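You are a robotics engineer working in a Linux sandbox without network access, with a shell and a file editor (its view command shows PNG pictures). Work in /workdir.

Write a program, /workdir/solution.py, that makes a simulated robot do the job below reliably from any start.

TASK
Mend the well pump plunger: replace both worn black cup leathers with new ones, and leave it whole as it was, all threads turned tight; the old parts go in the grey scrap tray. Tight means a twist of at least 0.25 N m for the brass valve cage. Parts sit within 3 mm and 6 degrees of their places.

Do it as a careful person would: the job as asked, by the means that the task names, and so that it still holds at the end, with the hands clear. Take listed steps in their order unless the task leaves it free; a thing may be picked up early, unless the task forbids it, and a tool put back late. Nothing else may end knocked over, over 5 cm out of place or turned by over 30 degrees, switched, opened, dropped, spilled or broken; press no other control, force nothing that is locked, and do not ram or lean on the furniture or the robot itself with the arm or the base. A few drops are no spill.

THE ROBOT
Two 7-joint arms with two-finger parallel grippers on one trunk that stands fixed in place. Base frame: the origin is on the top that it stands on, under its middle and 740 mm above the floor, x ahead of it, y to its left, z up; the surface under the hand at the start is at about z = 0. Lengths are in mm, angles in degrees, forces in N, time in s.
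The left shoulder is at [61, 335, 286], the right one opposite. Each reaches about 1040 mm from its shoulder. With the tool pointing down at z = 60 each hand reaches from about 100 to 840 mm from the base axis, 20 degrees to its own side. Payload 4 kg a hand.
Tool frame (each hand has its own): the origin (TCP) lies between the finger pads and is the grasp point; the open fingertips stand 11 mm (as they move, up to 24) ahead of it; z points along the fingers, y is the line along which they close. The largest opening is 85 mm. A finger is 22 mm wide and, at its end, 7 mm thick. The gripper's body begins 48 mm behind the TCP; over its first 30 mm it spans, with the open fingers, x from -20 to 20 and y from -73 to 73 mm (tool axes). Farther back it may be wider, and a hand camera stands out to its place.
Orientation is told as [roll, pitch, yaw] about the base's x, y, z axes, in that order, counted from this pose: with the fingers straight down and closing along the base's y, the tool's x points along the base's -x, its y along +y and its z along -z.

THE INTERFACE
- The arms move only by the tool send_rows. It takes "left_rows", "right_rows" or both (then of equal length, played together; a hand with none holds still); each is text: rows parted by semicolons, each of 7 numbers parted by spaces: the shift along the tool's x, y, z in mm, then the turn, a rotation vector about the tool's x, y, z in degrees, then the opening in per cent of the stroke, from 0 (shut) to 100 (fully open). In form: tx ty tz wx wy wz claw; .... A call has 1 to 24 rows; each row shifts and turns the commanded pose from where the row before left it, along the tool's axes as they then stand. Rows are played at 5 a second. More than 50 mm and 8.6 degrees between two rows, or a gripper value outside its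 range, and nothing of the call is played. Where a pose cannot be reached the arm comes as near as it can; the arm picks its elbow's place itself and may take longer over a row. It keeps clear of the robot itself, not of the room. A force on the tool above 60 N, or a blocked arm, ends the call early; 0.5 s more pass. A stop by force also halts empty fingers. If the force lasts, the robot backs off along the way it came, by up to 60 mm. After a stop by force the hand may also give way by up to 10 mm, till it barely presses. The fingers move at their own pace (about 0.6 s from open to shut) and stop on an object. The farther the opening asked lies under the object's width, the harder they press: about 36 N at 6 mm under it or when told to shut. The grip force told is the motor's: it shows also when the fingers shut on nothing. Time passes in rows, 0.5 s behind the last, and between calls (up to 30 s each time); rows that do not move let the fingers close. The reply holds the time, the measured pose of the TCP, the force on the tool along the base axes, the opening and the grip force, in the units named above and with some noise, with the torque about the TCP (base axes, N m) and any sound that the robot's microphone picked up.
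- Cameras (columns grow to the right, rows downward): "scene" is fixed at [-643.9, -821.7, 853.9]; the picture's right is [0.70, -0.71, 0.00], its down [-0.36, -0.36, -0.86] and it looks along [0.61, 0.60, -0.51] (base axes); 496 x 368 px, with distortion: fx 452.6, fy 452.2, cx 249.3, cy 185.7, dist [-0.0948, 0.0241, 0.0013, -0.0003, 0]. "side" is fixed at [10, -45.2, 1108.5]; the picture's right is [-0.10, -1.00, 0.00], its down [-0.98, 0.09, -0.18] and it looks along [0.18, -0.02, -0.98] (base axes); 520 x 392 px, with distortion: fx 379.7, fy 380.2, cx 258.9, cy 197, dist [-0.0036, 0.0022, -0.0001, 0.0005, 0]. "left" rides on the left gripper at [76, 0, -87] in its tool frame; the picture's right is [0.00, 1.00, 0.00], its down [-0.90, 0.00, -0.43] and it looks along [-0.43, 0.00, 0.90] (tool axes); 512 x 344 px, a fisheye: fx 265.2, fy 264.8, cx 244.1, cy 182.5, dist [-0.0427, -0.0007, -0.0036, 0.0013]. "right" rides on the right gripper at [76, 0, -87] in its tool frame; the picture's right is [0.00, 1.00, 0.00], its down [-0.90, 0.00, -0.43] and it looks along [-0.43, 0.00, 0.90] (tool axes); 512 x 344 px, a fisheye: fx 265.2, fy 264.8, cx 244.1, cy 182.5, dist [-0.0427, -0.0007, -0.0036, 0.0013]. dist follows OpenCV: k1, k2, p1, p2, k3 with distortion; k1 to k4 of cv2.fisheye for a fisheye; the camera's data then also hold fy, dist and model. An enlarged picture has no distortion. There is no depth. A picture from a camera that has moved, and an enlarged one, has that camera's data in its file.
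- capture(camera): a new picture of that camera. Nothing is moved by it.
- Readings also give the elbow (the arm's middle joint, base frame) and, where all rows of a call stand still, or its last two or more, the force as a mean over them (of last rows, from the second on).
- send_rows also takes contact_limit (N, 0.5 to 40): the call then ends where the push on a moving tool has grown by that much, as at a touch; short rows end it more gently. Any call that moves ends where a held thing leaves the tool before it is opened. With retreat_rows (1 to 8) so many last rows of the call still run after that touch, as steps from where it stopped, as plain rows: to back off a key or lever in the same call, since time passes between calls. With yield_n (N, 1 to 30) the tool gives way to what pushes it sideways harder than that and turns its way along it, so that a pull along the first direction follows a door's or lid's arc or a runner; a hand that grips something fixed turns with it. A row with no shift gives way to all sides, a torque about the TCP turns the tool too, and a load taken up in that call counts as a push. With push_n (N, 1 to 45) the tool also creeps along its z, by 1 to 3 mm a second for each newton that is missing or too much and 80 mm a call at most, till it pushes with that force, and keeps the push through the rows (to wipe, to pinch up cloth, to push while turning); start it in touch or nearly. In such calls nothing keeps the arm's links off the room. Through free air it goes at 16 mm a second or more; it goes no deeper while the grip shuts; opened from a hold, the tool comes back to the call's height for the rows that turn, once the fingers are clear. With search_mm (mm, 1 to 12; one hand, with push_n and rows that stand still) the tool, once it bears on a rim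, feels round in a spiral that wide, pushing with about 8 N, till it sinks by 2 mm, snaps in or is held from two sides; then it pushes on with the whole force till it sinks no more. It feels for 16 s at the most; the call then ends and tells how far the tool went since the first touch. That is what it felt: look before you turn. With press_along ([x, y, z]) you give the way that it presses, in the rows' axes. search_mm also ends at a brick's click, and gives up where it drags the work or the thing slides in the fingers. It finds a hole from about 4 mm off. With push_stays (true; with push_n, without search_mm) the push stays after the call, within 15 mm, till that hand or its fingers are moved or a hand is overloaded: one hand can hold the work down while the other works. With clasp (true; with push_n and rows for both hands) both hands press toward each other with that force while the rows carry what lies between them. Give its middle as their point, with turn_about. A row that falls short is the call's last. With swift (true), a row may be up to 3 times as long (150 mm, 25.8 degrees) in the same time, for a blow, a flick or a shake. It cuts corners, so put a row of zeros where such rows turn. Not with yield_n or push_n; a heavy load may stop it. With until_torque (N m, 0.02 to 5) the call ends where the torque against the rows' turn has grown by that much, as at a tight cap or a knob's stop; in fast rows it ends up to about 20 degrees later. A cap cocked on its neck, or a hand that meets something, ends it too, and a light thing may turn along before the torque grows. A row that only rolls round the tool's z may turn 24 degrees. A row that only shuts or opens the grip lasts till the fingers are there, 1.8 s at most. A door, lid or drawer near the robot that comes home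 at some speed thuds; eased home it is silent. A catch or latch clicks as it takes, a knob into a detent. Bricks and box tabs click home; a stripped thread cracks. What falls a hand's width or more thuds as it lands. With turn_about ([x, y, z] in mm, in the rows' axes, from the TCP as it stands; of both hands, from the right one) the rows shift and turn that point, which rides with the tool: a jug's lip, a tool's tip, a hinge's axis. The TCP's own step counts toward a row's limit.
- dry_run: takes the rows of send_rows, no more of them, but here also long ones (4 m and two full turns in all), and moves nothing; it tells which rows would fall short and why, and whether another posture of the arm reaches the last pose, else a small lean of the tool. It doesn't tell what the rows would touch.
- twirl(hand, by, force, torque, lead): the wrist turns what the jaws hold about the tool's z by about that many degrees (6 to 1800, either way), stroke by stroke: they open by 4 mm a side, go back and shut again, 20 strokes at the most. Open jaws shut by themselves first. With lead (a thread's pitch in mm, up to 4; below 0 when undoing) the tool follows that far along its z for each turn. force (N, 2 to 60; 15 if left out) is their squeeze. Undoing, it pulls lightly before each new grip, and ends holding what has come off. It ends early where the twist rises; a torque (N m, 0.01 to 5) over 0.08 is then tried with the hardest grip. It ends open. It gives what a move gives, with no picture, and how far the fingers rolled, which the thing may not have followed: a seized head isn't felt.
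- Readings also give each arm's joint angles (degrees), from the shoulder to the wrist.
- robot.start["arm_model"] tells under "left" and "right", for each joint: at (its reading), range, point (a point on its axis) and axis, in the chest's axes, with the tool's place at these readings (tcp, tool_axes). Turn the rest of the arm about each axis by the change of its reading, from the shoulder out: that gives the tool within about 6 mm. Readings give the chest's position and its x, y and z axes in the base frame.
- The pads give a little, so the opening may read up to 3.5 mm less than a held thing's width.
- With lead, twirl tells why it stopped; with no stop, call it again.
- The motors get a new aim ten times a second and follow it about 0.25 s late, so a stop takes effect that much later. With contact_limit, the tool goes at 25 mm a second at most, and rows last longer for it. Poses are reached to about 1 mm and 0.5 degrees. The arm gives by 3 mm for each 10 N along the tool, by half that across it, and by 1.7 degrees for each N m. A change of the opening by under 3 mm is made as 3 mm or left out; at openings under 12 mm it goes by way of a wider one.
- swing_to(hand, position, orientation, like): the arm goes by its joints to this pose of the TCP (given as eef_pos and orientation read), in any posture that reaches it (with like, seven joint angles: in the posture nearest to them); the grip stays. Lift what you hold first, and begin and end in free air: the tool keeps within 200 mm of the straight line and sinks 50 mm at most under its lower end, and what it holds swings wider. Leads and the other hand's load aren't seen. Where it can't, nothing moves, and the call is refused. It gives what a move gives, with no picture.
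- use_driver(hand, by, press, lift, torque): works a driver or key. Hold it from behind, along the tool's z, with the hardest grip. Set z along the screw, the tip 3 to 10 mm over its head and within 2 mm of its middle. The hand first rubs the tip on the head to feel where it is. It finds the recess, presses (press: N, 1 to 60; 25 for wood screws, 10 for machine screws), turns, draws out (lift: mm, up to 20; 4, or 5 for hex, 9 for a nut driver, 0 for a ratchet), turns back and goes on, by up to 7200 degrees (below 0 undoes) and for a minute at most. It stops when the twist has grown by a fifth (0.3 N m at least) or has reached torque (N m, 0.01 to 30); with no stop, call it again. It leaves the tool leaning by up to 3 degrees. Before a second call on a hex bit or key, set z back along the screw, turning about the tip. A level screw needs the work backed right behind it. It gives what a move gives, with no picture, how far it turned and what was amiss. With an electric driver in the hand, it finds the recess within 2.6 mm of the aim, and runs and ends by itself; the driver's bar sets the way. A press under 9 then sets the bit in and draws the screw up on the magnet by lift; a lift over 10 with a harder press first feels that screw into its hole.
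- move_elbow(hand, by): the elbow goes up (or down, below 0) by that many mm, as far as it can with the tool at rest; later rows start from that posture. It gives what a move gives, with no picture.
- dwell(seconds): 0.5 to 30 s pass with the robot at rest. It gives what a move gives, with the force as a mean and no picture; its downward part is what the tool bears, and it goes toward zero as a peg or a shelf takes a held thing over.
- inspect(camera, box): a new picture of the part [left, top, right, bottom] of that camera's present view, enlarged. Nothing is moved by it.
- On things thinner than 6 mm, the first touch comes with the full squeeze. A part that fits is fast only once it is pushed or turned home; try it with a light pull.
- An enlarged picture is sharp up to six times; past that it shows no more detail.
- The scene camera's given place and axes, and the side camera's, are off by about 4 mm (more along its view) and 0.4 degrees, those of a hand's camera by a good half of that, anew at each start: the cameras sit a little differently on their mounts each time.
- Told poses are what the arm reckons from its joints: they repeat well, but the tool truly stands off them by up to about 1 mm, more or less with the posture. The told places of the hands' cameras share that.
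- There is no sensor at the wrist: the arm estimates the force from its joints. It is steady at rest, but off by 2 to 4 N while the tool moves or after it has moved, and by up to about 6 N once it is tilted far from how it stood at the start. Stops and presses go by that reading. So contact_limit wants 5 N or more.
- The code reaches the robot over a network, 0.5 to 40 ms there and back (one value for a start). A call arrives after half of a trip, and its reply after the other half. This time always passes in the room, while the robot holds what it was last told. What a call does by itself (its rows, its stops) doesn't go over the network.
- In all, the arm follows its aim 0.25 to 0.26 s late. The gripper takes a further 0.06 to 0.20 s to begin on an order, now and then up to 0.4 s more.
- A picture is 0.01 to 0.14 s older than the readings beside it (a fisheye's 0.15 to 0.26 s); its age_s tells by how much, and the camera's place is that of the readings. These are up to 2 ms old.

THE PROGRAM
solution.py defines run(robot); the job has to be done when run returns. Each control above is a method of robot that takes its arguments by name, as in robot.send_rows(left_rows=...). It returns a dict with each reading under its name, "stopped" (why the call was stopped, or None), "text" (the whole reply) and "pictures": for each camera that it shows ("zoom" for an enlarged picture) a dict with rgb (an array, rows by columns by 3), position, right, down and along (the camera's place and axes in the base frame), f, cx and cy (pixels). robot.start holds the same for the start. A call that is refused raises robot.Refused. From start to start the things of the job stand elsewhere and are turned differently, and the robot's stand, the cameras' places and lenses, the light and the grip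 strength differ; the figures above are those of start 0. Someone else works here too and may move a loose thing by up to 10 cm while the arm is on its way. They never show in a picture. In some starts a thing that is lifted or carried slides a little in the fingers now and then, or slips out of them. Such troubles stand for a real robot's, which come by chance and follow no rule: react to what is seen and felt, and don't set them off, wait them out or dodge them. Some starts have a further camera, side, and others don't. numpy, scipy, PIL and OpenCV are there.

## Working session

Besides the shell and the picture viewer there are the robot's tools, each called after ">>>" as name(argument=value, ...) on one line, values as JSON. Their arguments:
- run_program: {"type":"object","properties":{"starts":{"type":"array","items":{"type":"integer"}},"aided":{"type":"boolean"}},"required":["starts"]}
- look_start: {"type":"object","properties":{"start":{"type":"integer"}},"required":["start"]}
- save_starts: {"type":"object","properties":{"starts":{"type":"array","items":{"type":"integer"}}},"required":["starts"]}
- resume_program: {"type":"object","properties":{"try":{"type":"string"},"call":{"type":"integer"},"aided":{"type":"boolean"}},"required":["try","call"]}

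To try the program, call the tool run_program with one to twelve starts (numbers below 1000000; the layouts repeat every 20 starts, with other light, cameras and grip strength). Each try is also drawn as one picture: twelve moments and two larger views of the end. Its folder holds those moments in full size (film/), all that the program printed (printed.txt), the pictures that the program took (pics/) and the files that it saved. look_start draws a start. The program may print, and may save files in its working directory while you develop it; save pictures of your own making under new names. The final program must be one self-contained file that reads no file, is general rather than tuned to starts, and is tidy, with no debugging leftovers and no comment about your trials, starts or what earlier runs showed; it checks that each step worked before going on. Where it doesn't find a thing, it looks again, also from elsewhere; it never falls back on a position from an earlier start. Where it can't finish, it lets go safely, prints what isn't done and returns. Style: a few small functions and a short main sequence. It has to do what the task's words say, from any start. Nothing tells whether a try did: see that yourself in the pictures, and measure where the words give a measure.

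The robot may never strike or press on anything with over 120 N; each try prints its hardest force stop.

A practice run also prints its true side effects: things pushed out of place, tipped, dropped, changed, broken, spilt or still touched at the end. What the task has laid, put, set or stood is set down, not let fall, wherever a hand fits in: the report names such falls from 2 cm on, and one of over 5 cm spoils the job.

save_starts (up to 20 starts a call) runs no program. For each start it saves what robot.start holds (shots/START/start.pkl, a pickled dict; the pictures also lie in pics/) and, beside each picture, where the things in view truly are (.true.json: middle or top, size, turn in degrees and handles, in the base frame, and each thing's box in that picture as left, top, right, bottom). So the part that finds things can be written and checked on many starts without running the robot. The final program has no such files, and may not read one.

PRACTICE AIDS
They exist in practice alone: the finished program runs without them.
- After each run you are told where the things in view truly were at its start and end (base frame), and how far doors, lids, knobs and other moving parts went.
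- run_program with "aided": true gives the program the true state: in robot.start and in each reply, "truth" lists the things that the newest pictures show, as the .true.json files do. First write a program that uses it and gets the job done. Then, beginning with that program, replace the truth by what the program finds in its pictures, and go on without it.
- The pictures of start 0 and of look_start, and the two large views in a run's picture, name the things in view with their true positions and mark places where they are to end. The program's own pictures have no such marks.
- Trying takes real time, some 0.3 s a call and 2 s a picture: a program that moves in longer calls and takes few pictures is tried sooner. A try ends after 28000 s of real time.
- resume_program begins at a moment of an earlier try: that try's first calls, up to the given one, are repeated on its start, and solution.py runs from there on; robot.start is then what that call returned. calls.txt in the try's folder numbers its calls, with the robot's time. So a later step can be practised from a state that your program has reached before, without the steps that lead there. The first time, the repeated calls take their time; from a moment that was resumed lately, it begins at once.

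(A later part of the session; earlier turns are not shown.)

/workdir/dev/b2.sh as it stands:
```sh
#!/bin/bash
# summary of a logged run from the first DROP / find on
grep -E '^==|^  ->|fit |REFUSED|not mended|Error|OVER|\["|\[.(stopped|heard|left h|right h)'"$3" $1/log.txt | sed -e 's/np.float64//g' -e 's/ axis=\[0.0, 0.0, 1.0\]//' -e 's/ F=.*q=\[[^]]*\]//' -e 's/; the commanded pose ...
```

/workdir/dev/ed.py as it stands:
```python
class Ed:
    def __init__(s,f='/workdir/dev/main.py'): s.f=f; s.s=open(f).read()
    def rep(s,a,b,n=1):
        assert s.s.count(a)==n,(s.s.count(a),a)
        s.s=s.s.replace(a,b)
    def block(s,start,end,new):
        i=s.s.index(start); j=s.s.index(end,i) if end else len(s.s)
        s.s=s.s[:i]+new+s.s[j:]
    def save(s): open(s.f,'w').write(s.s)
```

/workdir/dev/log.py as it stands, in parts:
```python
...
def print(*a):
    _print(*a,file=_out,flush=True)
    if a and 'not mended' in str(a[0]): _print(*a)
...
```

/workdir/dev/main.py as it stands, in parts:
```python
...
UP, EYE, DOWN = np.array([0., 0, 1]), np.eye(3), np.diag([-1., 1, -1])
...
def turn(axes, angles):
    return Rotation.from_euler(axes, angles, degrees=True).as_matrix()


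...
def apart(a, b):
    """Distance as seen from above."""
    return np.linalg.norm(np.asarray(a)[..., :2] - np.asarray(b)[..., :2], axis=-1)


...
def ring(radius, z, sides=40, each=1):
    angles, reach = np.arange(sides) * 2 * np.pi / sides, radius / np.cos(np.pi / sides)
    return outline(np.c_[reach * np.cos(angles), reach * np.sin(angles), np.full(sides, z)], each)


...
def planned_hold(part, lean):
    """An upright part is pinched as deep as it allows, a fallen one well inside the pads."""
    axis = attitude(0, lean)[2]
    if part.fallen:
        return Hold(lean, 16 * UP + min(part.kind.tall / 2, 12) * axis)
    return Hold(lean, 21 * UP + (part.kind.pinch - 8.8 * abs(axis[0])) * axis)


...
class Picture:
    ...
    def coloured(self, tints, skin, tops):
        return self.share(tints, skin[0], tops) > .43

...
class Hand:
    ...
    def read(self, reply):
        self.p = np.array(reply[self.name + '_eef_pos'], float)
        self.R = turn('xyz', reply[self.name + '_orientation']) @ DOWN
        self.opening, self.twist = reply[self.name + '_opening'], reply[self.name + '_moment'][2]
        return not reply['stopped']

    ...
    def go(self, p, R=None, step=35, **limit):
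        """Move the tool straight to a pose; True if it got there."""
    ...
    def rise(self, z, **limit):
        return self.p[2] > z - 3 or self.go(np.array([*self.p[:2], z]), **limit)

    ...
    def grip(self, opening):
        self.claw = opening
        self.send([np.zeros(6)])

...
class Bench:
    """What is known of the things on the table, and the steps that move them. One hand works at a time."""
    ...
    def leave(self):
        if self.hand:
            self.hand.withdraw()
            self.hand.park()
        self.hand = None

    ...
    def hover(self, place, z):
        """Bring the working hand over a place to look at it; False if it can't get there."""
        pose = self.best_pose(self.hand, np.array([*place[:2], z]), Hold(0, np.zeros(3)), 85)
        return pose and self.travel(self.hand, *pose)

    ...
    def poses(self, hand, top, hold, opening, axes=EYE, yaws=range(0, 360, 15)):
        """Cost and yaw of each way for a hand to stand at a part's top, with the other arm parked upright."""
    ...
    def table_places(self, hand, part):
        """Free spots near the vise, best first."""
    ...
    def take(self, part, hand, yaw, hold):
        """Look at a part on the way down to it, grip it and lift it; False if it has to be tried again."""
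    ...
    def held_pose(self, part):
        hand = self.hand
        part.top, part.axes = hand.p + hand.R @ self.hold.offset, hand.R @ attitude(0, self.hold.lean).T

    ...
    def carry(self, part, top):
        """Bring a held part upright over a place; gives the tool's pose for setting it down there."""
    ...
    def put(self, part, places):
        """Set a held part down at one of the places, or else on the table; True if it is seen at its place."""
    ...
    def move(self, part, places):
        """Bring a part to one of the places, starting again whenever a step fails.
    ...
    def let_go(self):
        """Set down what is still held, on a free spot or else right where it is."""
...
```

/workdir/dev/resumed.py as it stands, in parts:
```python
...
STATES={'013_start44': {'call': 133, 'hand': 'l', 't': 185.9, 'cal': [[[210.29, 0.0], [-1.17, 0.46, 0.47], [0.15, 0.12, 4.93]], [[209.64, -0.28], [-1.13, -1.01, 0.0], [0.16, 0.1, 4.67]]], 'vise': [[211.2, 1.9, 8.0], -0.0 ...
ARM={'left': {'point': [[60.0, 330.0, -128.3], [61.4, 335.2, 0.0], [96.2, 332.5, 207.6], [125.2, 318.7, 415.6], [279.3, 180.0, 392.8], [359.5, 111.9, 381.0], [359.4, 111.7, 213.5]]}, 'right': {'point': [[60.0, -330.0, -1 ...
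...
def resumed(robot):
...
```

```bash
cd /workdir; bash dev/b2.sh runs/044_start89 150 | grep -v -E 'fit valve cage from \[2(09|10)' | awk '/== move/{f=1} f' | head -120; cat dev/fliptest.py
```

```text
== move valve cage
 -> grasp ('left', 60, 0)
 107 l go<unscrew<take              t=153.3 p=[209.9, 50.3, 151.2] o=[-0.1, -0.1, -177.1] ["stopped in row 4: touch
 116 l go<unscrew<take              t=165.3 p=[209.3, 50.0, 152.1] o=[-0.1, 0.1, -177.1] ["stopped in row 4: touch
 125 l go<unscrew<take              t=176.9 p=[210.1, 50.3, 152.9] o=[0.0, 0.2, -176.4] ["stopped in row 4: touch
 -> take True
 fit valve cage from [300.7, 155.1, 182.1] -> [300.8, 154.9, 172.7] yaw=105.2 score=0.72
 -> look_in_hand ((0.0), [0.19, -0.1, 7.44])
 143 l go<lower<set_down            t=200.9 p=[300.3, 155.2, 65.3] o=[0.1, 0.2, 104.6] ["stopped in row 3: touch
 -> set_down True
 fit valve cage from [300.4, 155.0, 58.0] -> [301.3, 154.7, 58.0] yaw=104.9 score=0.87
 -> put True
 -> move done
== move worn leather
 -> grasp ('left', 75, 0)
 fit worn leather from [210.4, 50.4, 93.0] -> [210.4, 49.7, 96.0] yaw=-0.0 score=0.59
 -> take True
 fit scrap tray from [221.0, -198.0, 33.0] -> [222.4, -199.4, 33.0] yaw=0.1 score=0.59
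 fit worn leather from [222.4, -163.5, 141.4] -> [222.9, -162.6, 131.9] yaw=60.1 axis=[0.0, -0.0, 1.0] score=0.56
 -> look_in_hand ((-0.0), [-1.0, 0.01, 7.5])
 169 l go<lower<set_down            t=228.3 p=[222.0, -164.5, 30.3] o=[0.1, 0.0, 60.1] ["stopped in row 2: touch
 -> set_down True
 fit worn leather from [222.5, -163.6, 21.0] -> [222.5, -163.6, 21.0] yaw=60.1 score=0.66
 -> put True
 -> move done
== move spacer
 -> grasp ('left', 75, 0)
 fit spacer from [210.4, 50.4, 76.0] -> [210.4, 49.8, 77.4] yaw=-0.0 score=0.60
 -> take True
 fit spacer from [300.9, -54.4, 147.8] -> [301.6, -53.8, 138.7] yaw=45.5 axis=[-0.01, -0.01, 1.0] score=0.83
 -> look_in_hand ((0.5), [-0.97, -0.1, 14.13])
 191 l go<lower<set_down            t=255.7 p=[299.7, -55.7, 38.5] o=[0.2, 0.7, 45.0] ["stopped in row 4: touch
 -> set_down True
 fit spacer from [300.3, -55.2, 24.0] -> [300.3, -54.5, 24.0] yaw=45.0 score=0.88
 -> put True
 -> move done
== move worn leather
 -> grasp ('left', 15, 0)
 fit worn leather from [210.4, 50.4, 65.0] -> [209.6, 50.4, 68.8] yaw=-0.0 score=0.51
 -> take True
 fit scrap tray from [222.4, -199.4, 33.0] -> [222.4, -198.7, 33.0] yaw=-0.4 score=0.52
 fit worn leather from [222.6, -234.8, 141.0] -> [217.5, -241.7, 139.5] yaw=60.2 axis=[0.0, -0.0, 1.0] score=0.44
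 -> look_in_hand ((-0.0), [8.49, 1.03, -0.5])
 216 l go<lower<set_down            t=285.1 p=[227.1, -227.9, 30.7] o=[0.3, -0.2, 60.1] ["stopped in row 4: touch
 -> set_down True
 fit worn leather from [222.0, -234.7, 21.0] -> [228.7, -227.2, 21.0] yaw=60.1 score=0.64
 -> put True
 -> move done
== move new leather
 -> grasp ('right', 300, 0)
 fit new leather from [103.7, 118.4, 17.0] -> [101.3, 115.2, 17.0] yaw=-0.0 score=0.95
 fit new leather from [101.3, 115.2, 17.0] -> [101.0, 115.8, 17.0] yaw=-0.0 score=0.96
 -> take True
 fit new leather from [210.6, 50.7, 141.4] -> [212.8, 50.0, 129.0] yaw=-14.6 axis=[0.04, -0.02, 1.0] score=0.43
 -> look_in_hand ((-2.8), [-2.26, -0.16, 10.44])
 241 r go<lower<set_down            t=323.5 p=[207.5, 51.3, 113.2] o=[0.0, -2.9, -15.0] ["stopped in row 4: touch
 -> set_down True
 fit new leather from [209.9, 50.3, 65.0] -> [209.9, 50.0, 65.4] yaw=-13.5 score=0.71
 -> put True
 -> move done
== move spacer
 -> grasp ('right', 270, 0)
 fit spacer from [300.3, -54.5, 24.0] -> [300.0, -54.9, 24.0] yaw=45.0 score=0.78
 fit spacer from [300.0, -54.9, 24.0] -> [299.7, -54.5, 24.0] yaw=45.0 score=0.80
 -> take True
 fit spacer from [210.0, 50.5, 148.4] -> [210.0, 50.8, 140.6] yaw=-75.2 axis=[-0.0, 0.01, 1.0] score=0.63
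 -> look_in_hand ((0.7), [0.3, 0.06, 12.75])
 267 r go<lower<set_down            t=373.0 p=[209.8, 50.4, 88.8] o=[0.2, 0.7, -75.1] ["stopped in row 4: touch
 -> set_down True
 fit spacer from [209.9, 50.3, 76.0] -> [209.8, 50.8, 75.7] yaw=-75.1 score=0.50
 -> put True
 -> move done
== move new leather
 -> grasp ('right', 165, -15)
 fit new leather from [183.3, 328.2, 17.0] -> [180.8, 324.1, 17.0] yaw=-0.0 score=0.95
 fit new leather from [180.8, 324.1, 17.0] -> [181.0, 324.2, 17.0] yaw=-0.0 score=0.91
 -> take True
 fit new leather from [209.6, 51.4, 140.5] -> [209.5, 51.3, 133.1] yaw=-59.7 axis=[-0.0, 0.01, 1.0] score=0.68
 -> look_in_hand ((-14.6), [-3.47, -0.14, 8.17])
 290 r go<lower<set_down            t=402.4 p=[207.3, 54.7, 100.1] o=[-0.1, -14.9, -59.8] ["stopped in row 3: touch
 -> set_down True
 fit new leather from [209.9, 50.3, 93.0] -> [210.2, 49.8, 93.1] yaw=-59.8 score=0.81
 -> put True
 -> move done
== move valve cage
 -> grasp ('right', 180, 0)
 fit valve cage from [301.3, 154.7, 58.0] -> [300.9, 154.5, 58.0] yaw=104.6 score=0.87
 fit valve cage from [300.9, 154.5, 58.0] -> [300.7, 154.5, 58.0] yaw=105.1 score=0.84
 -> take True
 -> look_in_hand ((0.2), [-1.0, -0.24, 7.13])
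 312 r go<lower<set_down            t=425.0 p=[209.9, 51.0, 154.1] o=[-0.3, 0.1, -74.9] ["stopped in row 4: touch
 -> set_down True
 -> put True
 -> move done
 324 r roll<screw_on<fit_cage       t=437.9 p=[209.7, 50.4, 153.9] o=[0.1, 0.0, -39.7] ['stopped in row 5: the torque grew by the amount asked
 -> twist_home (False, -0.05, -0.15, 26.0)
 398 r roll<screw_on<fit_cage       t=545.4 p=[209.7, 50.2, 148.8] o=[0.1, 0.0, -48.9] ['stopped in row 7: the torque grew by the amount asked
 -> twist_home (False, 0.05, 0.06, 26.0)
 455 r roll<screw_on<fit_cage       t=629.2 p=[209.8, 50.1, 146.3] o=[0.0, -0.2, -30.6] ['stopped in row 7: the torque grew by the amount asked
 -> twist_home (False, -0.26, 0.03, 26.0)
 494 r roll<screw_on<fit_cage       t=678.2 p=[210.1, 50.1, 145.0] o=[0.0, 0.2, -17.5] ['stopped in row 8: the torque grew by the amount asked
 -> twist_home (True, 0.67, -0.02, 26.4)
 -> screw_on True
 fit scrap tray from [222.4, -198.7, 33.0] -> [220.1, -200.9, 33.0] yaw=0.6 score=0.61
 fit worn leather from [222.5, -163.6, 21.0] -> [222.5, -163.6, 21.0] yaw=60.1 score=0.66
 fit worn leather from [228.7, -227.2, 21.0] -> [227.2, -228.0, 21.0] yaw=60.1 score=0.76
 -> check_scrap [([222.5, -163.6, 21.0], True), ([227.2, -228.0, 21.0], True)]

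def run(robot):
    b=resumed(robot)
    try:
        b.put(b.cage,b.table_places)
        for part in b.new:
            part.fallen=True
            hold=planned_hold(part,-45)
            o=[(c,h,y) for h in b.hands for c,y in b.poses(h,part.top,hold,65)]
            c,h,y=min(o,key=lambda o:o[0]+10*(o[1] is not b.hand))
            if b.take(part,h,y,hold):
                b.hold=planned_hold(part,60)
                print('== FLIP',b.put(part,b.table_places))
            b.move(part,b.table_places)
    except (Unfinished, robot.Refused) as trouble:
        print('The plunger is not mended:', trouble)
        b.let_go()
    b.leave()
```

```bash
cd /workdir; bash dev/b2.sh runs/042_start53 150 '|TRUTH new' | head -90; head -3 runs/028_start53/calls.txt; wc -l runs/028_start53/calls.txt; grep -n -E 'DROP|TRUTH new' runs/028_start53/log.txt | tail -12 | cut -c1-200; tail -45 runs/028_start53/solution.py | head -5; ls runs/028_start53
```

```text
 TRUTH new tan cup leather [([310.0, 138.0, 9.0], -146.0, 0), ([169.0, 246.0, 9.0], 72.0, 0)]
 fit valve cage from [319.1, 224.9, 183.1] -> [319.0, 226.0, 173.3] yaw=120.4 axis=[-0.0, 0.0, 1.0] score=0.70
 -> look_in_hand ((-0.3), [-0.97, -0.44, 7.81])
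 10 l go<lower<set_down            t=191.7 p=[320.5, 224.4, 65.1] o=[0.0, -0.3, 119.9] ["stopped in row 3: touch
 -> set_down True
 fit valve cage from [320.4, 225.5, 58.0] -> [320.8, 224.8, 58.0] yaw=120.2 score=0.87
 -> put True
 fit FALLEN new leather from [308.2, 134.3, 8.5] -> [310.5, 137.4, 10.4] axis=[0.01, 0.02, 1.0] score=0.84
 TRUTH new tan cup leather [([311.0, 139.0, 9.0], -148.0, 0)]
 TRUTH new tan cup leather [([310.0, 139.0, 121.0], -148.0, 1)]
 -> take True
 TRUTH new tan cup leather [([353.0, -105.0, 124.0], -94.0, 105)]
 TRUTH new tan cup leather [([354.0, -105.0, 53.0], -94.0, 105)]
 TRUTH new tan cup leather [([353.0, -105.0, 39.0], -94.0, 104)]
 TRUTH new tan cup leather [([353.0, -105.0, 27.0], -94.0, 105)]
 29 l go<lower<set_down            t=226.3 p=[335.7, -105.1, 35.1] o=[-0.6, 60.4, 179.6] ["stopped in row 2: touch
 -> set_down True
 TRUTH new tan cup leather [([392.0, -107.0, 9.0], -82.0, 0)]
 fit new leather from [349.6, -105.1, 17.0] -> [339.2, -105.0, 17.0] yaw=-179.9 score=0.05
 -> put False
== FLIP False
== move new leather
== find new leather
 fit new leather from [392.5, -107.5, 17.0] -> [392.5, -108.1, 17.0] yaw=-0.0 score=0.67
 fit new leather from [320.0, 210.0, 17.0] -> [320.6, 210.6, 17.0] yaw=-0.0 score=0.44
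 fit new leather from [640.0, 0.0, 17.0] -> [637.5, -1.2, 17.0] yaw=-0.0 score=0.29
 fit new leather from [392.5, -108.1, 17.0] -> [391.7, -107.0, 17.0] yaw=-0.0 score=0.96
 -> find found
 -> grasp ('left', 0, 0)
 fit new leather from [391.7, -107.0, 17.0] -> [392.1, -106.4, 17.0] yaw=-0.0 score=1.01
 fit new leather from [392.1, -106.4, 17.0] -> [392.7, -106.7, 17.0] yaw=-0.0 score=0.92
 TRUTH new tan cup leather [([391.0, -106.0, 124.0], -82.0, 0)]
 -> take True
 TRUTH new tan cup leather [([275.0, 133.0, 124.0], 45.0, 0)]
 TRUTH new tan cup leather [([275.0, 133.0, 123.0], 45.0, 0)]
 fit new leather from [274.3, 134.1, 140.7] -> [275.1, 133.5, 132.0] yaw=120.3 axis=[-0.0, 0.0, 1.0] score=0.73
 -> look_in_hand ((-0.1), [0.94, -0.38, 6.75])
 TRUTH new tan cup leather [([274.0, 135.0, 54.0], 45.0, 0)]
 TRUTH new tan cup leather [([275.0, 135.0, 40.0], 45.0, 0)]
 TRUTH new tan cup leather [([275.0, 135.0, 26.0], 45.0, 0)]
 TRUTH new tan cup leather [([275.0, 135.0, 13.0], 45.0, 1)]
 58 l go<lower<set_down            t=263.2 p=[273.7, 136.3, 23.8] o=[0.1, 0.2, 119.9] ["stopped in row 3: touch
 TRUTH new tan cup leather [([274.0, 135.0, 9.0], 45.0, 0)]
 -> set_down True
 fit new leather from [274.5, 135.6, 17.0] -> [274.6, 135.5, 17.0] yaw=119.9 score=0.99
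 -> put True
 -> move done
 fit FALLEN new leather from [167.8, 242.3, 8.5] -> [169.3, 244.5, 11.4] axis=[-0.0, 0.03, 1.0] score=0.89
 TRUTH new tan cup leather [([169.0, 246.0, 121.0], 72.0, 0)]
 -> take True
 TRUTH new tan cup leather [([353.0, -106.0, 123.0], 79.0, 92)]
 TRUTH new tan cup leather [([354.0, -104.0, 53.0], 77.0, 93)]
 TRUTH new tan cup leather [([353.0, -104.0, 39.0], 77.0, 93)]
 TRUTH new tan cup leather [([353.0, -105.0, 26.0], 77.0, 93)]
 77 l go<lower<set_down            t=293.1 p=[336.4, -105.2, 34.2] o=[-0.4, 60.1, 179.9] ["stopped in row 3: touch
 TRUTH new tan cup leather [([353.0, -105.0, 25.0], 84.0, 91)]
 -> set_down True
 TRUTH new tan cup leather [([354.0, -108.0, 24.0], 89.0, 90)]
 fit new leather from [350.3, -105.1, 17.0] -> [350.2, -105.3, 17.0] yaw=-179.8 score=0.09
 -> put False
== FLIP False
== move new leather
== find new leather
 fit new leather from [325.0, 212.5, 17.0] -> [325.6, 210.6, 17.0] yaw=-0.0 score=0.43
 fit new leather from [640.0, -2.5, 17.0] -> [638.1, -2.5, 17.0] yaw=-0.0 score=0.28
 fit new leather from [325.6, 210.6, 17.0] -> [322.5, 210.5, 17.0] yaw=-0.0 score=0.19
 fit FALLEN new leather from [355.0, -107.8, 22.0] -> [348.7, -108.7, 28.0] axis=[1.0, -0.01, -0.04] score=0.71
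 -> find found
 -> grasp ('right', 150, 105)
 fit FALLEN new leather from [348.7, -108.7, 28.0] -> [349.8, -107.1, 29.2] axis=[0.84, -0.16, -0.52] score=0.81
 -> take False
 -> grasp ('right', 165, 135)
 fit FALLEN new leather from [349.8, -107.1, 29.2] -> [350.6, -107.8, 28.2] axis=[0.82, -0.12, -0.56] score=0.83
 TRUTH new tan cup leather [([354.0, -108.0, 24.0], 91.0, 90)]
 TRUTH new tan cup leather [([354.0, -108.0, 134.0], 91.0, 90)]
 -> take True
 TRUTH new tan cup leather [([356.0, 104.0, 123.0], 23.0, 140)]
 TRUTH new tan cup leather [([355.0, 104.0, 53.0], 23.0, 140)]
 TRUTH new tan cup leather [([355.0, 104.0, 39.0], 23.0, 139)]
 TRUTH new tan cup leather [([356.0, 103.0, 25.0], 23.0, 139)]
 114 r go<lower<set_down            t=358.8 p=[336.6, 109.2, 31.0] o=[-0.4, 60.4, 164.5] ["stopped in row 4: touch
 TRUTH new tan cup leather [([355.0, 104.0, 23.0], 23.0, 141)]
 -> set_down True
 TRUTH new tan cup leather [([335.0, 102.0, 9.0], 18.0, 180)]
 fit new leather from [350.0, 105.6, 17.0] -> [334.9, 103.0, 17.0] yaw=164.8 score=0.44
 -> put True
 -> move done
1 0.0 s capture
2 0.0 s capture
3 1.0 s send_rows
270 runs/028_start53/calls.txt
# ================= development: set the bench up at a resumed moment
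import os,pickle
STATES={'013_start44': {'call': 133, 'hand': 'l', 't': 185.9, 'cal': [[[210.29, 0.0], [-1.17, 0.46, 0.47], [0.15, 0.12, 4.93]], [[209.64, -0.28], [-1.13, -1.01, 0.0], [0.16, 0.1, 4.67]]], 'vise': [[211.2, 1.9, 8.0], -0.0], 'tray': [[221.9, -248.5, 33.0], 0.1], 'new': [[[282.2, 332.7, 17.0], -0.0], [[160.9, 216.3, 17.0], -0.0]]}, '013_start49': {'call': 134, 'hand': 'l', 't': 182.1, 'cal': [[[210.23, 49.88], [2.27, 2.41, -0.87], [0.16, 0.1, 5.31]], [[209.74, 49.92], [0.14, -0.73, 5.56], [0.2, 0.14, 5.16]]], 'vise': [[206.2, 49.4, 8.0], -0.0], 'tray': [[217.0, -200.9, 33.0], -0.0], 'new': [[[98.2, 116.4, 17.0], -0.0], [[177.8, 327.8, 17.0], -0.0]]}, '013_start50': {'call': 135, 'hand': 'l', 't': 192.3, 'cal': [[[210.92, -48.91], [0.29, -0.03, 1.41], [0.22, 0.11, 5.03]], [[210.07, -50.53], [-1.93, 0.5, 1.97], [0.17, 0.1, 5.05]]], 'vise': [[210.6, -47.5, 8.0], -0.0], 'tray': [[222.0, -299.1, 33.0], -0.0], 'new': [[[121.2, -17.0, 17.0], -0.0], [[173.5, 126.7, 17.0], -0.0]]}, '013_start51': {'call': 135, 'hand': 'l', 't': 187.9, 'cal': [[[310.29, 100.04], [1.84, 1.05, -2.53], [0.13, 0.04, 5.0]], [[310.09, 99.5], [0.33, 1.14, -1.63], [0.16, 0.07, 4.83]]], 'vise': [[308.8, 97.5, 8.0], -0.0], 'tray': [[319.5, -151.9, 33.0], 0.1], 'new': [[[392.9, 364.6, 17.0], -0.0], [[284.1, 238.5, 17.0], -0.0]]}, '013_start52': {'call': 133, 'hand': 'l', 't': 185.4, 'cal': [[[310.23, -0.02], [-0.08, 0.03, 2.31], [0.16, 0.06, 4.87]], [[310.35, 0.48], [2.21, -0.25, -4.06], [0.14, 0.06, 4.96]]], 'vise': [[309.4, 1.2, 8.0], -0.0], 'tray': [[321.6, -250.4, 33.0], -0.0], 'new': [[[213.4, -22.4, 17.0], -0.0], [[369.5, 378.0, 17.0], -0.0]]}, '013_start53': {'call': 135, 'hand': 'l', 't': 180.9, 'cal': [[[260.0, -0.02], [0.65, -0.82, -1.75], [0.14, 0.04, 5.09]], [[260.13, 0.39], [-3.68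, -0.43, 0.5], [0.15, 0.06, 5.02]]], 'vise': [[261.2, 0.6, 8.0], -0.0], 'tray': [[271.4, -249.1, 33.0], -0.0], 'new': [[[308.2, 134.3, 17.0], -0.0], [[167.8, 242.3, 17.0], -0.0]]}, '013_start54': {'call': 134, 'hand': 'l', 't': 182.6, 'cal': [[[160.11, 50.47], [0.33, 2.42, 0.28], [0.17, 0.07, 4.98]], [[160.25, 50.26], [0.62, -1.63, 2.22], [0.19, 0.09, 5.06]]], 'vise': [[157.5, 51.2, 8.0], -0.0], 'tray': [[167.9, -199.0, 33.0], 0.1], 'new': [[[196.6, 182.6, 17.0], -0.0], [[247.8, 302.0, 17.0], -0.0]]}, '013_start55': {'call': 134, 'hand': 'l', 't': 191.6, 'cal': [[[160.1, 49.44], [1.13, 1.08, -3.12], [0.22, 0.08, 4.99]], [[159.59, 48.47], [-0.89, 1.13, -1.15], [0.2, 0.08, 5.0]]], 'vise': [[158.1, 48.8, 8.0], -0.0], 'tray': [[168.5, -200.8, 33.0], 0.5], 'new': [[[183.9, 252.4, 17.0], -0.0], [[9.3, 105.7, 17.0], -0.0]]}, '013_start56': {'call': 135, 'hand': 'l', 't': 192.2, 'cal': [[[309.79, -100.33], [-2.24, 0.81, 1.06], [0.2, 0.11, 5.02]], [[310.46, -100.52], [-0.31, -0.3, -0.81], [0.22, 0.13, 4.77]]], 'vise': [[306.9, -96.9, 8.0], -0.0], 'tray': [[319.1, -348.6, 33.0], -0.0], 'new': [[[276.1, 32.9, 17.0], -0.0], [[312.6, 124.9, 17.0], -0.0]]}, '013_start57': {'call': 134, 'hand': 'l', 't': 185.3, 'cal': [[[310.22, 50.15], [-0.53, 2.58, -1.27], [0.16, 0.09, 4.88]], [[309.26, 50.18], [-2.11, -2.3, 4.4], [0.19, 0.11, 4.83]]], 'vise': [[305.6, 51.9, 8.0], -0.5], 'tray': [[318.5, -198.4, 33.0], 0.1], 'new': [[[417.5, 354.6, 17.0], -0.0], [[260.1, 224.1, 17.0], -0.0]]}, '013_start58': {'call': 133, 'hand': 'l', 't': 188.9, 'cal': [[[160.33, 49.47], [-2.51, -1.92, 2.92], [0.08, 0.0, 5.26]], [[160.9, 49.95], [-1.06, -1.1, -1.28], [0.07, -0.02, 5.01]]], 'vise': [[160.6, 52.5, 8.0], -0.0], 'tray': [[171.6, -198.9, 33.0], -0.0], 'new': [[[137.1, 158.1, 17.0], -0.0], [[182.0, 273.2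, 17.0], -0.0]]}, '013_start59': {'call': 143, 'hand': 'l', 't': 192.9, 'cal': [[[309.84, -0.47], [0.54, -0.05, 1.56], [0.13, 0.03, 5.1]], [[309.99, 0.75], [0.18, 1.44, 0.44], [0.14, 0.06, 5.12]]], 'vise': [[308.1, -1.2, 8.0], -0.0], 'tray': [[321.6, -252.8, 33.0], 0.4], 'new': [[[203.0, -33.8, 17.0], -0.0], [[224.6, 210.4, 17.0], -0.0]]}}
ARM={'left': {'point': [[60.0, 330.0, -128.3], [61.4, 335.2, 0.0], [96.2, 332.5, 207.6], [125.2, 318.7, 415.6], [279.3, 180.0, 392.8], [359.5, 111.9, 381.0], [359.4, 111.7, 213.5]]}, 'right': {'point': [[60.0, -330.0, -128.3], [56.3, -333.9, 0.0], [124.5, -406.7, 185.4], [194.1, -470.0, 373.7], [366.7, -353.0, 371.0], [455.9, -295.9, 368.2], [455.9, -295.7, 200.7]]}}
NAMES={'valve cage':'brass valve cage','spacer':'bronze spacer','worn leather':'worn black cup leather','new leather':'new tan cup leather'}
calls.txt
film
film.png
pics
printed.txt
samples.pkl
solution.pygrep: runs/028_start53/log.txt: No such file or directory
```

```bash
cd /workdir/dev; tail -12 ../runs/042_start53/log.txt | cut -c1-150; python3 - <<'E'
from ed import Ed
e=Ed()
e.rep("""        if len(tops):
            tops = tops[~self.coloured(kind.tints, ring(42, 20 - kind.tall, 16), tops)]
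""","""        if len(tops):
            tops = tops[(tops[:, 0] < far + 120) & ~self.coloured(kind.tints, ring(42, 20 - kind.tall, 16), tops)]
""")
e.save()
E
cat > flip2.py <<'E'

def run(robot):
    st=robot.start; st.setdefault('arm_model',ARM); s=STATES['013_start53']
    b=Bench(robot)
    for h,c in zip(b.hands,s['cal']): h.stem,h.mount_error,h.table_tint=map(np.array,c)
    b.hand=h=b.hands[0]
    for t,top in zip([b.vise,b.tray,*b.old,*b.new,b.spacer,b.cage],[(260,0,8),s['tray'][0],(260,0,93),(260,0,65),(274.6,135.5,17),(335,103,17),(260,0,76),(320.8,224.8,58)]): t.top,t.lost=np.array(top,float),False
    b.new[1].lost=True
    try:
        b.move(b.new[1],lambda h,p:b.table_places(h,p))
    except (Unfinished, robot.Refused) as trouble:
        print('The plunger is not mended:', trouble)
        b.let_go()
    b.leave()
E
cd ..; cat dev/main.py dev/resumed.py dev/flip2.py dev/log.py > solution.py
```

```text
        TRUTH new tan cup leather [([355.0, 104.0, 23.0], 23.0, 141)]
  -> set_down True
 115 r grip<put<move                t=359.9 p=[336.6, 109.2, 31.0] o=[-0.4, 60.4, 164.5] F=[0.4, 0.4, 0.6] M=[-0.12, 0.09, -0.06] w=64.8 q=[98, 65, 16
        TRUTH new tan cup leather [([335.0, 102.0, 9.0], 18.0, 180)]
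 116 r go<rise<put                  t=361.0 p=[336.9, 108.9, 111.9] o=[0.1, 59.7, 165.2] F=[-1.7, -0.1, -0.9] M=[-0.09, -0.19, -0.08] w=64.8 q=[97, 54
 118 r inspect zoom<look<put
       fit new leather from [350.0, 105.6, 17.0] -> [334.9, 103.0, 17.0] yaw=164.8 axis=[0.0, 0.0, 1.0] score=0.44 tint=[0.2, 0.48, -0.29] cpu=0.1
  -> put True
  -> move done
 119 r go<rise<withdraw             t=363.2 p=[337.4, 108.3, 200.9] o=[0.0, 59.6, 165.1] F=[-1.8, 0.6, 0.0] M=[-0.31, -0.26, -0.15] w=64.8 q=[97, 45, 
 120 r go<withdraw<leave            t=367.6 p=[268.9, -89.2, 399.5] o=[0.4, 10.2, -89.7] F=[0.4, -0.4, 0.7] M=[0.12, 0.08, -0.03] w=64.8 q=[104, -11, 
 121 r swing<park<leave             t=373.9 p=[259.6, -420.2, 499.7] o=[0.1, 0.0, -142.8] F=[-0.4, 0.0, 1.4] M=[0.06, -0.02, 0.08] w=64.8 q=[-23, -10,
```

>>> resume_program(try="042_start53", call=116, aided=true)

```text
start 53: the program crashed; ended at 161 s after 7 calls; force stops 0; side effects: well cage is still touched; picture: runs/047_start53/film.png
truly, at the start (base frame, mm): new tan cup leather middle [310.0, 138.0, 9.0], turned -146.0 degrees; bronze spacer middle [260.0, 0.0, 64.0], turned -90.0 degrees; new tan cup leather middle [169.0, 246.0, 9.0], turned 72.0 degrees; brass valve cage middle [260.0, 0.0, 109.0], turned -90.0 degrees; worn black cup leather middle [260.0, 0.0, 57.0], turned -90.0 degrees; worn black cup leather middle [260.0, 0.0, 84.0], turned -90.0 degrees; well scrap top [270.0, -250.0, 4.0], turned -90.0 degrees; pump plunger leaflet middle [515.0, -117.0, 133.0], turned -85.0 degrees; pump cylinder middle [660.0, 450.0, 135.0], turned -90.0 degrees; grey scrap tray middle [270.0, -250.0, 17.0], turned -90.0 degrees
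truly, at the end (base frame, mm): new tan cup leather middle [310.0, 138.0, 9.0], turned -146.0 degrees; bronze spacer middle [260.0, 0.0, 64.0], turned -90.0 degrees; new tan cup leather middle [169.0, 246.0, 9.0], turned 72.0 degrees; brass valve cage middle [260.0, 0.0, 116.0], turned -87.0 degrees; worn black cup leather middle [260.0, 0.0, 57.0], turned -90.0 degrees; worn black cup leather middle [260.0, 0.0, 85.0], turned -90.0 degrees; well scrap top [270.0, -250.0, 4.0], turned -90.0 degrees; pump plunger leaflet middle [515.0, -117.0, 133.0], turned -85.0 degrees; grey scrap tray middle [270.0, -250.0, 17.0], turned -90.0 degrees
The plunger is not mended: it found no way there; nothing moved
Traceback (most recent call last):
  File "solution.py", line 998, in run
    try: _main(_Proxy(robot))
         ~~~~~^^^^^^^^^^^^^^^
  File "solution.py", line 925, in run
    b.leave()
    ~~~~~~~^^
  File "solution.py", line 469, in leave
    self.hand.withdraw()
    ~~~~~~~~~~~~~~~~~~^^
  File "solution.py", line 421, in withdraw
    self.swing(*self.lookout())
    ~~~~~~~~~~^^^^^^^^^^^^^^^^^
  File "solution.py", line 413, in swing
    self.read(self.robot.swing_to(hand=self.name, position=p.tolist(), orientation=angles, like=like))
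              ~~~~~~~~~~~~~~~~~~~^^^^^^^^^^^^^^^^^^^^^^^^^^^^^^^^^^^^^^^^^^^^^^^^^^^^^^^^^^^^^^^^^^^^
  File "solution.py", line 956, in call
    try: r=getattr(s._r,name)(**kw)
           ~~~~~~~~~~~~~~~~~~^^^^^^
Refused: it found no way there; nothing moved
```

```bash
cd /workdir; bash dev/b2.sh $(ls -d runs/* | tail -1) 150 '|TRUTH new' | head -120
```

```text
 TRUTH new tan cup leather [([310.0, 138.0, 9.0], -146.0, 0), ([169.0, 246.0, 9.0], 72.0, 0)]
== move new leather
== find new leather
 3 r go<travel<hover              t=159.2 p=[308.6, -77.6, 369.1] o=[0.1, 0.0, -98.3] ['right hand out of reach, approached as far as the arm can: row
 4 r go<withdraw<travel           t=159.9 p=[302.9, -79.5, 373.8] o=[0.0, 1.8, -97.1] ['right hand out of reach, approached as far as the arm can: row
REFUSED swing_to {'hand': 'right', 'position': [270.0, -90.0, 400.0], 'orientation': [0.0, 10.000000000000002, -89.99999999999999], 'like': [42.288781
The plunger is not mended: it found no way there; nothing moved
 5 r go<withdraw<leave            t=160.6 p=[302.7, -79.2, 374.0] o=[0.0, 1.8, -97.0] ['right hand out of reach, approached as far as the arm can: row
REFUSED swing_to {'hand': 'right', 'position': [270.0, -90.0, 400.0], 'orientation': [0.0, 10.000000000000002, -89.99999999999999], 'like': [42.288781
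```

```bash
cd /workdir; wc -l runs/042_start53/calls.txt; grep -n -E ' 36[01]\.[0-9] s| 359\.9' runs/042_start53/calls.txt; ls runs/042_start53
```

```text
256 runs/042_start53/calls.txt
250:250 359.9 s send_rows
251:251 361.0 s send_rows
calls.txt
film
film.png
log.txt
pics
printed.txt
solution.py
```

>>> resume_program(try="042_start53", call=251, aided=true)

```text
start 53: the program ran to its end; ended at 401 s after 34 calls; force stops 0; side effects: none; picture: runs/048_start53/film.png
truly, at the start (base frame, mm): new tan cup leather middle [310.0, 138.0, 9.0], turned -146.0 degrees; bronze spacer middle [260.0, 0.0, 64.0], turned -90.0 degrees; new tan cup leather middle [169.0, 246.0, 9.0], turned 72.0 degrees; brass valve cage middle [260.0, 0.0, 109.0], turned -90.0 degrees; worn black cup leather middle [260.0, 0.0, 57.0], turned -90.0 degrees; worn black cup leather middle [260.0, 0.0, 84.0], turned -90.0 degrees; well scrap top [270.0, -250.0, 4.0], turned -90.0 degrees; pump plunger leaflet middle [515.0, -117.0, 133.0], turned -85.0 degrees; pump cylinder middle [660.0, 450.0, 135.0], turned -90.0 degrees; grey scrap tray middle [270.0, -250.0, 17.0], turned -90.0 degrees
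truly, at the end (base frame, mm): new tan cup leather middle [281.0, 139.0, 9.0], turned 39.0 degrees; bronze spacer middle [260.0, 0.0, 64.0], turned -90.0 degrees; new tan cup leather middle [350.0, -105.0, 9.0], turned 57.0 degrees; brass valve cage middle [321.0, 225.0, 29.0], turned -150.0 degrees; worn black cup leather middle [260.0, 0.0, 57.0], turned -90.0 degrees; worn black cup leather middle [260.0, 0.0, 85.0], turned -119.0 degrees; well scrap top [270.0, -250.0, 4.0], turned -90.0 degrees
```

```bash
cd /workdir; bash dev/b2.sh $(ls -d runs/* | tail -1) 150 '|TRUTH new' | head -120
```

```text
 TRUTH new tan cup leather [([281.0, 139.0, 9.0], 39.0, 0), ([378.0, -105.0, 9.0], 162.0, 0)]
== move new leather
== find new leather
 fit new leather from [377.5, -102.5, 17.0] -> [377.5, -102.5, 17.0] yaw=-0.0 score=0.70
 fit new leather from [377.5, -102.5, 17.0] -> [378.7, -105.0, 17.0] yaw=-0.0 score=0.99
 -> find found
 -> grasp ('right', 345, 0)
 fit new leather from [378.7, -105.0, 17.0] -> [378.3, -105.6, 17.0] yaw=-0.0 score=1.06
 fit new leather from [378.3, -105.6, 17.0] -> [378.3, -105.7, 17.0] yaw=-0.0 score=1.04
 TRUTH new tan cup leather [([378.0, -106.0, 9.0], 162.0, 0)]
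 TRUTH new tan cup leather [([378.0, -106.0, 125.0], 162.0, 0)]
 -> take True
 TRUTH new tan cup leather [([350.0, -105.0, 125.0], 57.0, 0)]
 fit new leather from [350.2, -104.8, 140.8] -> [350.0, -104.5, 133.2] yaw=-119.8 axis=[-0.0, -0.0, 1.0] score=0.93
 -> look_in_hand ((-0.3), [0.19, -0.37, 5.62])
 TRUTH new tan cup leather [([350.0, -105.0, 53.0], 57.0, 0)]
 TRUTH new tan cup leather [([350.0, -106.0, 39.0], 57.0, 0)]
 TRUTH new tan cup leather [([350.0, -104.0, 26.0], 57.0, 0)]
 TRUTH new tan cup leather [([350.0, -105.0, 12.0], 57.0, 0)]
 27 r go<lower<set_down            t=391.3 p=[350.4, -105.3, 22.7] o=[-0.2, -0.3, -120.2] ["stopped in row 3: touch
 TRUTH new tan cup leather [([350.0, -105.0, 9.0], 57.0, 0)]
 -> set_down True
 fit new leather from [350.1, -105.0, 17.0] -> [350.4, -105.2, 17.0] yaw=-120.2 score=1.06
 -> put True
 -> move done
```

```bash
cd /workdir; cat > dev/fliptest.py <<'E'

def tilt_of(robot,near):
    r=robot.capture(camera='scene'); c=[t for t in r['truth'] if 'new tan' in t['name']]
    return min(c,key=lambda t:apart(t['centre'],near))
def run(robot):
    b=resumed(robot)
    try:
        b.put(b.cage,b.table_places)
        for part in b.new[::-1]:
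            for k in range(3):
                part.fallen=True; part.lost=False
                hold=planned_hold(part,-58)
                o=[(c,h,y) for h in b.hands for c,y in b.poses(h,part.top,hold,65)]
                if not o: break
                c,h,y=min(o,key=lambda o:o[0]+10*(o[1] is not b.hand))
                if b.take(part,h,y,hold):
                    b.hold=planned_hold(part,60)
                    print('== FLIP',b.put(part,b.table_places))
                b.hover(part.top,300); r=robot.capture(camera=b.hand.name)
                t=min([t for t in r['truth'] if 'new tan' in t['name']],key=lambda t:apart(t['centre'],part.top))
                print('== TILT',t['tilt'])
                if t['tilt']>30: break
                part.top,part.axes=np.array([*t['centre'][:2],17.]),EYE
            part.lost=True
            b.move(part,lambda h,p:b.table_places(h,p))
    except (Unfinished, robot.Refused) as trouble:
        print('The plunger is not mended:', trouble)
        b.let_go()
    b.leave()
E
cat dev/main.py dev/resumed.py dev/fliptest.py dev/log.py > solution.py
```

```text
(no output)
```

>>> resume_program(try="013_start53", call=135, aided=true)

```text
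start 53: the program ran to its end; ended at 263 s after 75 calls; force stops 0; side effects: none; picture: runs/049_start53/film.png
truly, at the start (base frame, mm): new tan cup leather middle [310.0, 138.0, 9.0], turned -146.0 degrees; bronze spacer middle [260.0, 0.0, 64.0], turned -90.0 degrees; new tan cup leather middle [169.0, 246.0, 9.0], turned 72.0 degrees; brass valve cage middle [260.0, 0.0, 109.0], turned -90.0 degrees; worn black cup leather middle [260.0, 0.0, 57.0], turned -90.0 degrees; worn black cup leather middle [260.0, 0.0, 84.0], turned -90.0 degrees; well scrap top [270.0, -250.0, 4.0], turned -90.0 degrees; pump plunger leaflet middle [515.0, -117.0, 133.0], turned -85.0 degrees; pump cylinder middle [660.0, 450.0, 135.0], turned -90.0 degrees; grey scrap tray middle [270.0, -250.0, 17.0], turned -90.0 degrees
truly, at the end (base frame, mm): new tan cup leather middle [274.0, 135.0, 9.0], turned -131.0 degrees; bronze spacer middle [260.0, 0.0, 64.0], turned -90.0 degrees; new tan cup leather middle [349.0, -105.0, 9.0], turned 59.0 degrees; brass valve cage middle [320.0, 225.0, 29.0], turned -150.0 degrees; worn black cup leather middle [260.0, 0.0, 57.0], turned -90.0 degrees; worn black cup leather middle [260.0, 0.0, 85.0], turned -90.0 degrees; well scrap top [270.0, -250.0, 4.0], turned -90.0 degrees
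```

```bash
cd /workdir; bash dev/b2.sh $(ls -d runs/* | tail -1) 150 '|TRUTH new' | head -170
```

```text
 TRUTH new tan cup leather [([310.0, 138.0, 9.0], -146.0, 0), ([169.0, 246.0, 9.0], 72.0, 0)]
 fit valve cage from [319.3, 225.4, 183.2] -> [319.1, 226.5, 173.6] yaw=120.1 axis=[-0.01, 0.01, 1.0] score=0.70
 -> look_in_hand ((-0.5), [-1.01, -0.39, 7.63])
 10 l go<lower<set_down            t=191.3 p=[320.4, 224.4, 65.1] o=[0.1, -0.8, 120.1] ["stopped in row 3: touch
 -> set_down True
 fit valve cage from [320.2, 225.6, 58.0] -> [320.6, 225.1, 58.0] yaw=119.8 score=0.87
 -> put True
== move new leather
== find new leather
 fit new leather from [170.0, 245.0, 17.0] -> [170.0, 244.4, 17.0] yaw=-0.0 score=0.71
 fit new leather from [170.0, 244.4, 17.0] -> [169.1, 246.2, 17.0] yaw=-0.0 score=0.97
 -> find found
 -> grasp ('left', 75, -30)
 fit new leather from [169.1, 246.2, 17.0] -> [169.8, 246.7, 17.0] yaw=-0.0 score=0.96
 fit new leather from [169.8, 246.7, 17.0] -> [169.7, 246.8, 17.0] yaw=-0.0 score=0.88
 TRUTH new tan cup leather [([170.0, 246.0, 9.0], 73.0, 0)]
 TRUTH new tan cup leather [([170.0, 247.0, 125.0], 73.0, 0)]
 -> take True
 TRUTH new tan cup leather [([352.0, -104.0, 123.0], 59.0, 2)]
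 fit new leather from [352.0, -103.6, 139.4] -> [353.0, -102.9, 131.2] yaw=60.1 axis=[0.02, 0.03, 1.0] score=0.47
 -> look_in_hand ((-32.0), [-6.19, -0.59, 12.55])
 TRUTH new tan cup leather [([350.0, -106.0, 54.0], 59.0, 1)]
 TRUTH new tan cup leather [([349.0, -106.0, 40.0], 59.0, 0)]
 TRUTH new tan cup leather [([349.0, -105.0, 27.0], 59.0, 1)]
 TRUTH new tan cup leather [([349.0, -105.0, 12.0], 59.0, 0)]
 39 l go<lower<set_down            t=223.4 p=[343.8, -115.3, 24.5] o=[0.2, -32.1, 60.0] ["stopped in row 4: touch
 TRUTH new tan cup leather [([349.0, -106.0, 9.0], 59.0, 0)]
 -> set_down True
 TRUTH new tan cup leather [([349.0, -105.0, 9.0], 59.0, 0)]
 fit new leather from [350.2, -105.3, 17.0] -> [349.6, -104.2, 17.0] yaw=60.1 score=0.99
 -> put True
 -> move done
== move new leather
== find new leather
 fit new leather from [310.0, 137.5, 17.0] -> [310.6, 136.9, 17.0] yaw=-0.0 score=0.74
 fit new leather from [325.0, 215.0, 17.0] -> [324.4, 215.0, 17.0] yaw=-0.0 score=0.28
 fit new leather from [310.6, 136.9, 17.0] -> [309.5, 138.1, 17.0] yaw=-0.0 score=0.95
 -> find found
 -> grasp ('left', 105, 0)
 fit new leather from [309.5, 138.1, 17.0] -> [309.8, 138.6, 17.0] yaw=-0.0 score=1.00
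 fit new leather from [309.8, 138.6, 17.0] -> [310.0, 138.5, 17.0] yaw=-0.0 score=0.99
 TRUTH new tan cup leather [([310.0, 138.0, 9.0], -146.0, 1)]
 TRUTH new tan cup leather [([309.0, 138.0, 124.0], -146.0, 1)]
 -> take True
 TRUTH new tan cup leather [([275.0, 136.0, 124.0], -131.0, 0)]
 fit new leather from [275.7, 135.6, 140.8] -> [275.6, 136.7, 132.5] yaw=119.6 axis=[0.01, 0.0, 1.0] score=0.73
 -> look_in_hand ((-0.1), [-1.03, -0.51, 6.25])
 TRUTH new tan cup leather [([274.0, 135.0, 53.0], -131.0, 1)]
 TRUTH new tan cup leather [([275.0, 134.0, 40.0], -131.0, 1)]
 TRUTH new tan cup leather [([275.0, 134.0, 26.0], -131.0, 1)]
 TRUTH new tan cup leather [([275.0, 136.0, 11.0], -131.0, 0)]
 68 l go<lower<set_down            t=252.2 p=[275.1, 134.5, 23.5] o=[0.1, 0.0, 119.8] ["stopped in row 3: touch
 TRUTH new tan cup leather [([275.0, 135.0, 9.0], -131.0, 0)]
 -> set_down True
 TRUTH new tan cup leather [([274.0, 135.0, 9.0], -131.0, 0)]
 fit new leather from [275.0, 135.6, 17.0] -> [274.3, 134.8, 17.0] yaw=119.8 score=0.94
 -> put True
 -> move done
```

```bash
cd /workdir; python3 - <<'E'
s=open('dev/fliptest.py').read()
s=s.replace("planned_hold(part,-58)","planned_hold(part,-45)")
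s=s.replace("""                    print('== FLIP',b.put(part,b.table_places))
""","""                    for top in b.table_places(h,part):
                        pose=b.carry(part,top)
                        if pose: break
                    h.go(np.array([*h.p[:2],110.]),pose[1]); h.go(h.p-35*UP,pose[1]@turn('y',25)); print('== FLIP'); h.grip(65); b.held_pose(part); h.rise(200)
""")
open('dev/fliptest.py','w').write(s)
E
cat dev/main.py dev/resumed.py dev/fliptest.py dev/log.py > solution.py
```

```text
(no output)
```

>>> resume_program(try="013_start53", call=135, aided=true)

```text
start 53: the program crashed; ended at 462 s after 160 calls; force stops 0; side effects: well cup is still touched; picture: runs/050_start53/film.png
truly, at the start (base frame, mm): new tan cup leather middle [310.0, 138.0, 9.0], turned -146.0 degrees; bronze spacer middle [260.0, 0.0, 64.0], turned -90.0 degrees; new tan cup leather middle [169.0, 246.0, 9.0], turned 72.0 degrees; brass valve cage middle [260.0, 0.0, 109.0], turned -90.0 degrees; worn black cup leather middle [260.0, 0.0, 57.0], turned -90.0 degrees; worn black cup leather middle [260.0, 0.0, 84.0], turned -90.0 degrees; well scrap top [270.0, -250.0, 4.0], turned -90.0 degrees; pump plunger leaflet middle [515.0, -117.0, 133.0], turned -85.0 degrees; pump cylinder middle [660.0, 450.0, 135.0], turned -90.0 degrees; grey scrap tray middle [270.0, -250.0, 17.0], turned -90.0 degrees
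truly, at the end (base frame, mm): new tan cup leather middle [310.0, 140.0, 123.0], turned -147.0 degrees; bronze spacer middle [260.0, 0.0, 64.0], turned -90.0 degrees; new tan cup leather middle [350.0, -105.0, 9.0], turned -121.0 degrees; brass valve cage middle [319.0, 225.0, 29.0], turned -150.0 degrees; worn black cup leather middle [260.0, 0.0, 57.0], turned -90.0 degrees; worn black cup leather middle [260.0, 1.0, 85.0], turned -91.0 degrees; well scrap top [275.0, -242.0, 4.0], turned -89.0 degrees; pump plunger leaflet middle [515.0, -117.0, 133.0], turned -85.0 degrees; grey scrap tray middle [275.0, -242.0, 17.0], turned -89.0 degrees
Traceback (most recent call last):
  File "solution.py", line 1016, in run
    try: _main(_Proxy(robot))
         ~~~~~^^^^^^^^^^^^^^^
  File "solution.py", line 932, in run
    h.go(np.array([*h.p[:2],110.]),pose[1]); h.go(h.p-35*UP,pose[1]@turn('y',25)); print('== FLIP'); h.grip(65); b.held_pose(part); h.rise(200)
                                   ~~~~^^^
TypeError: 'NoneType' object is not subscriptable
```

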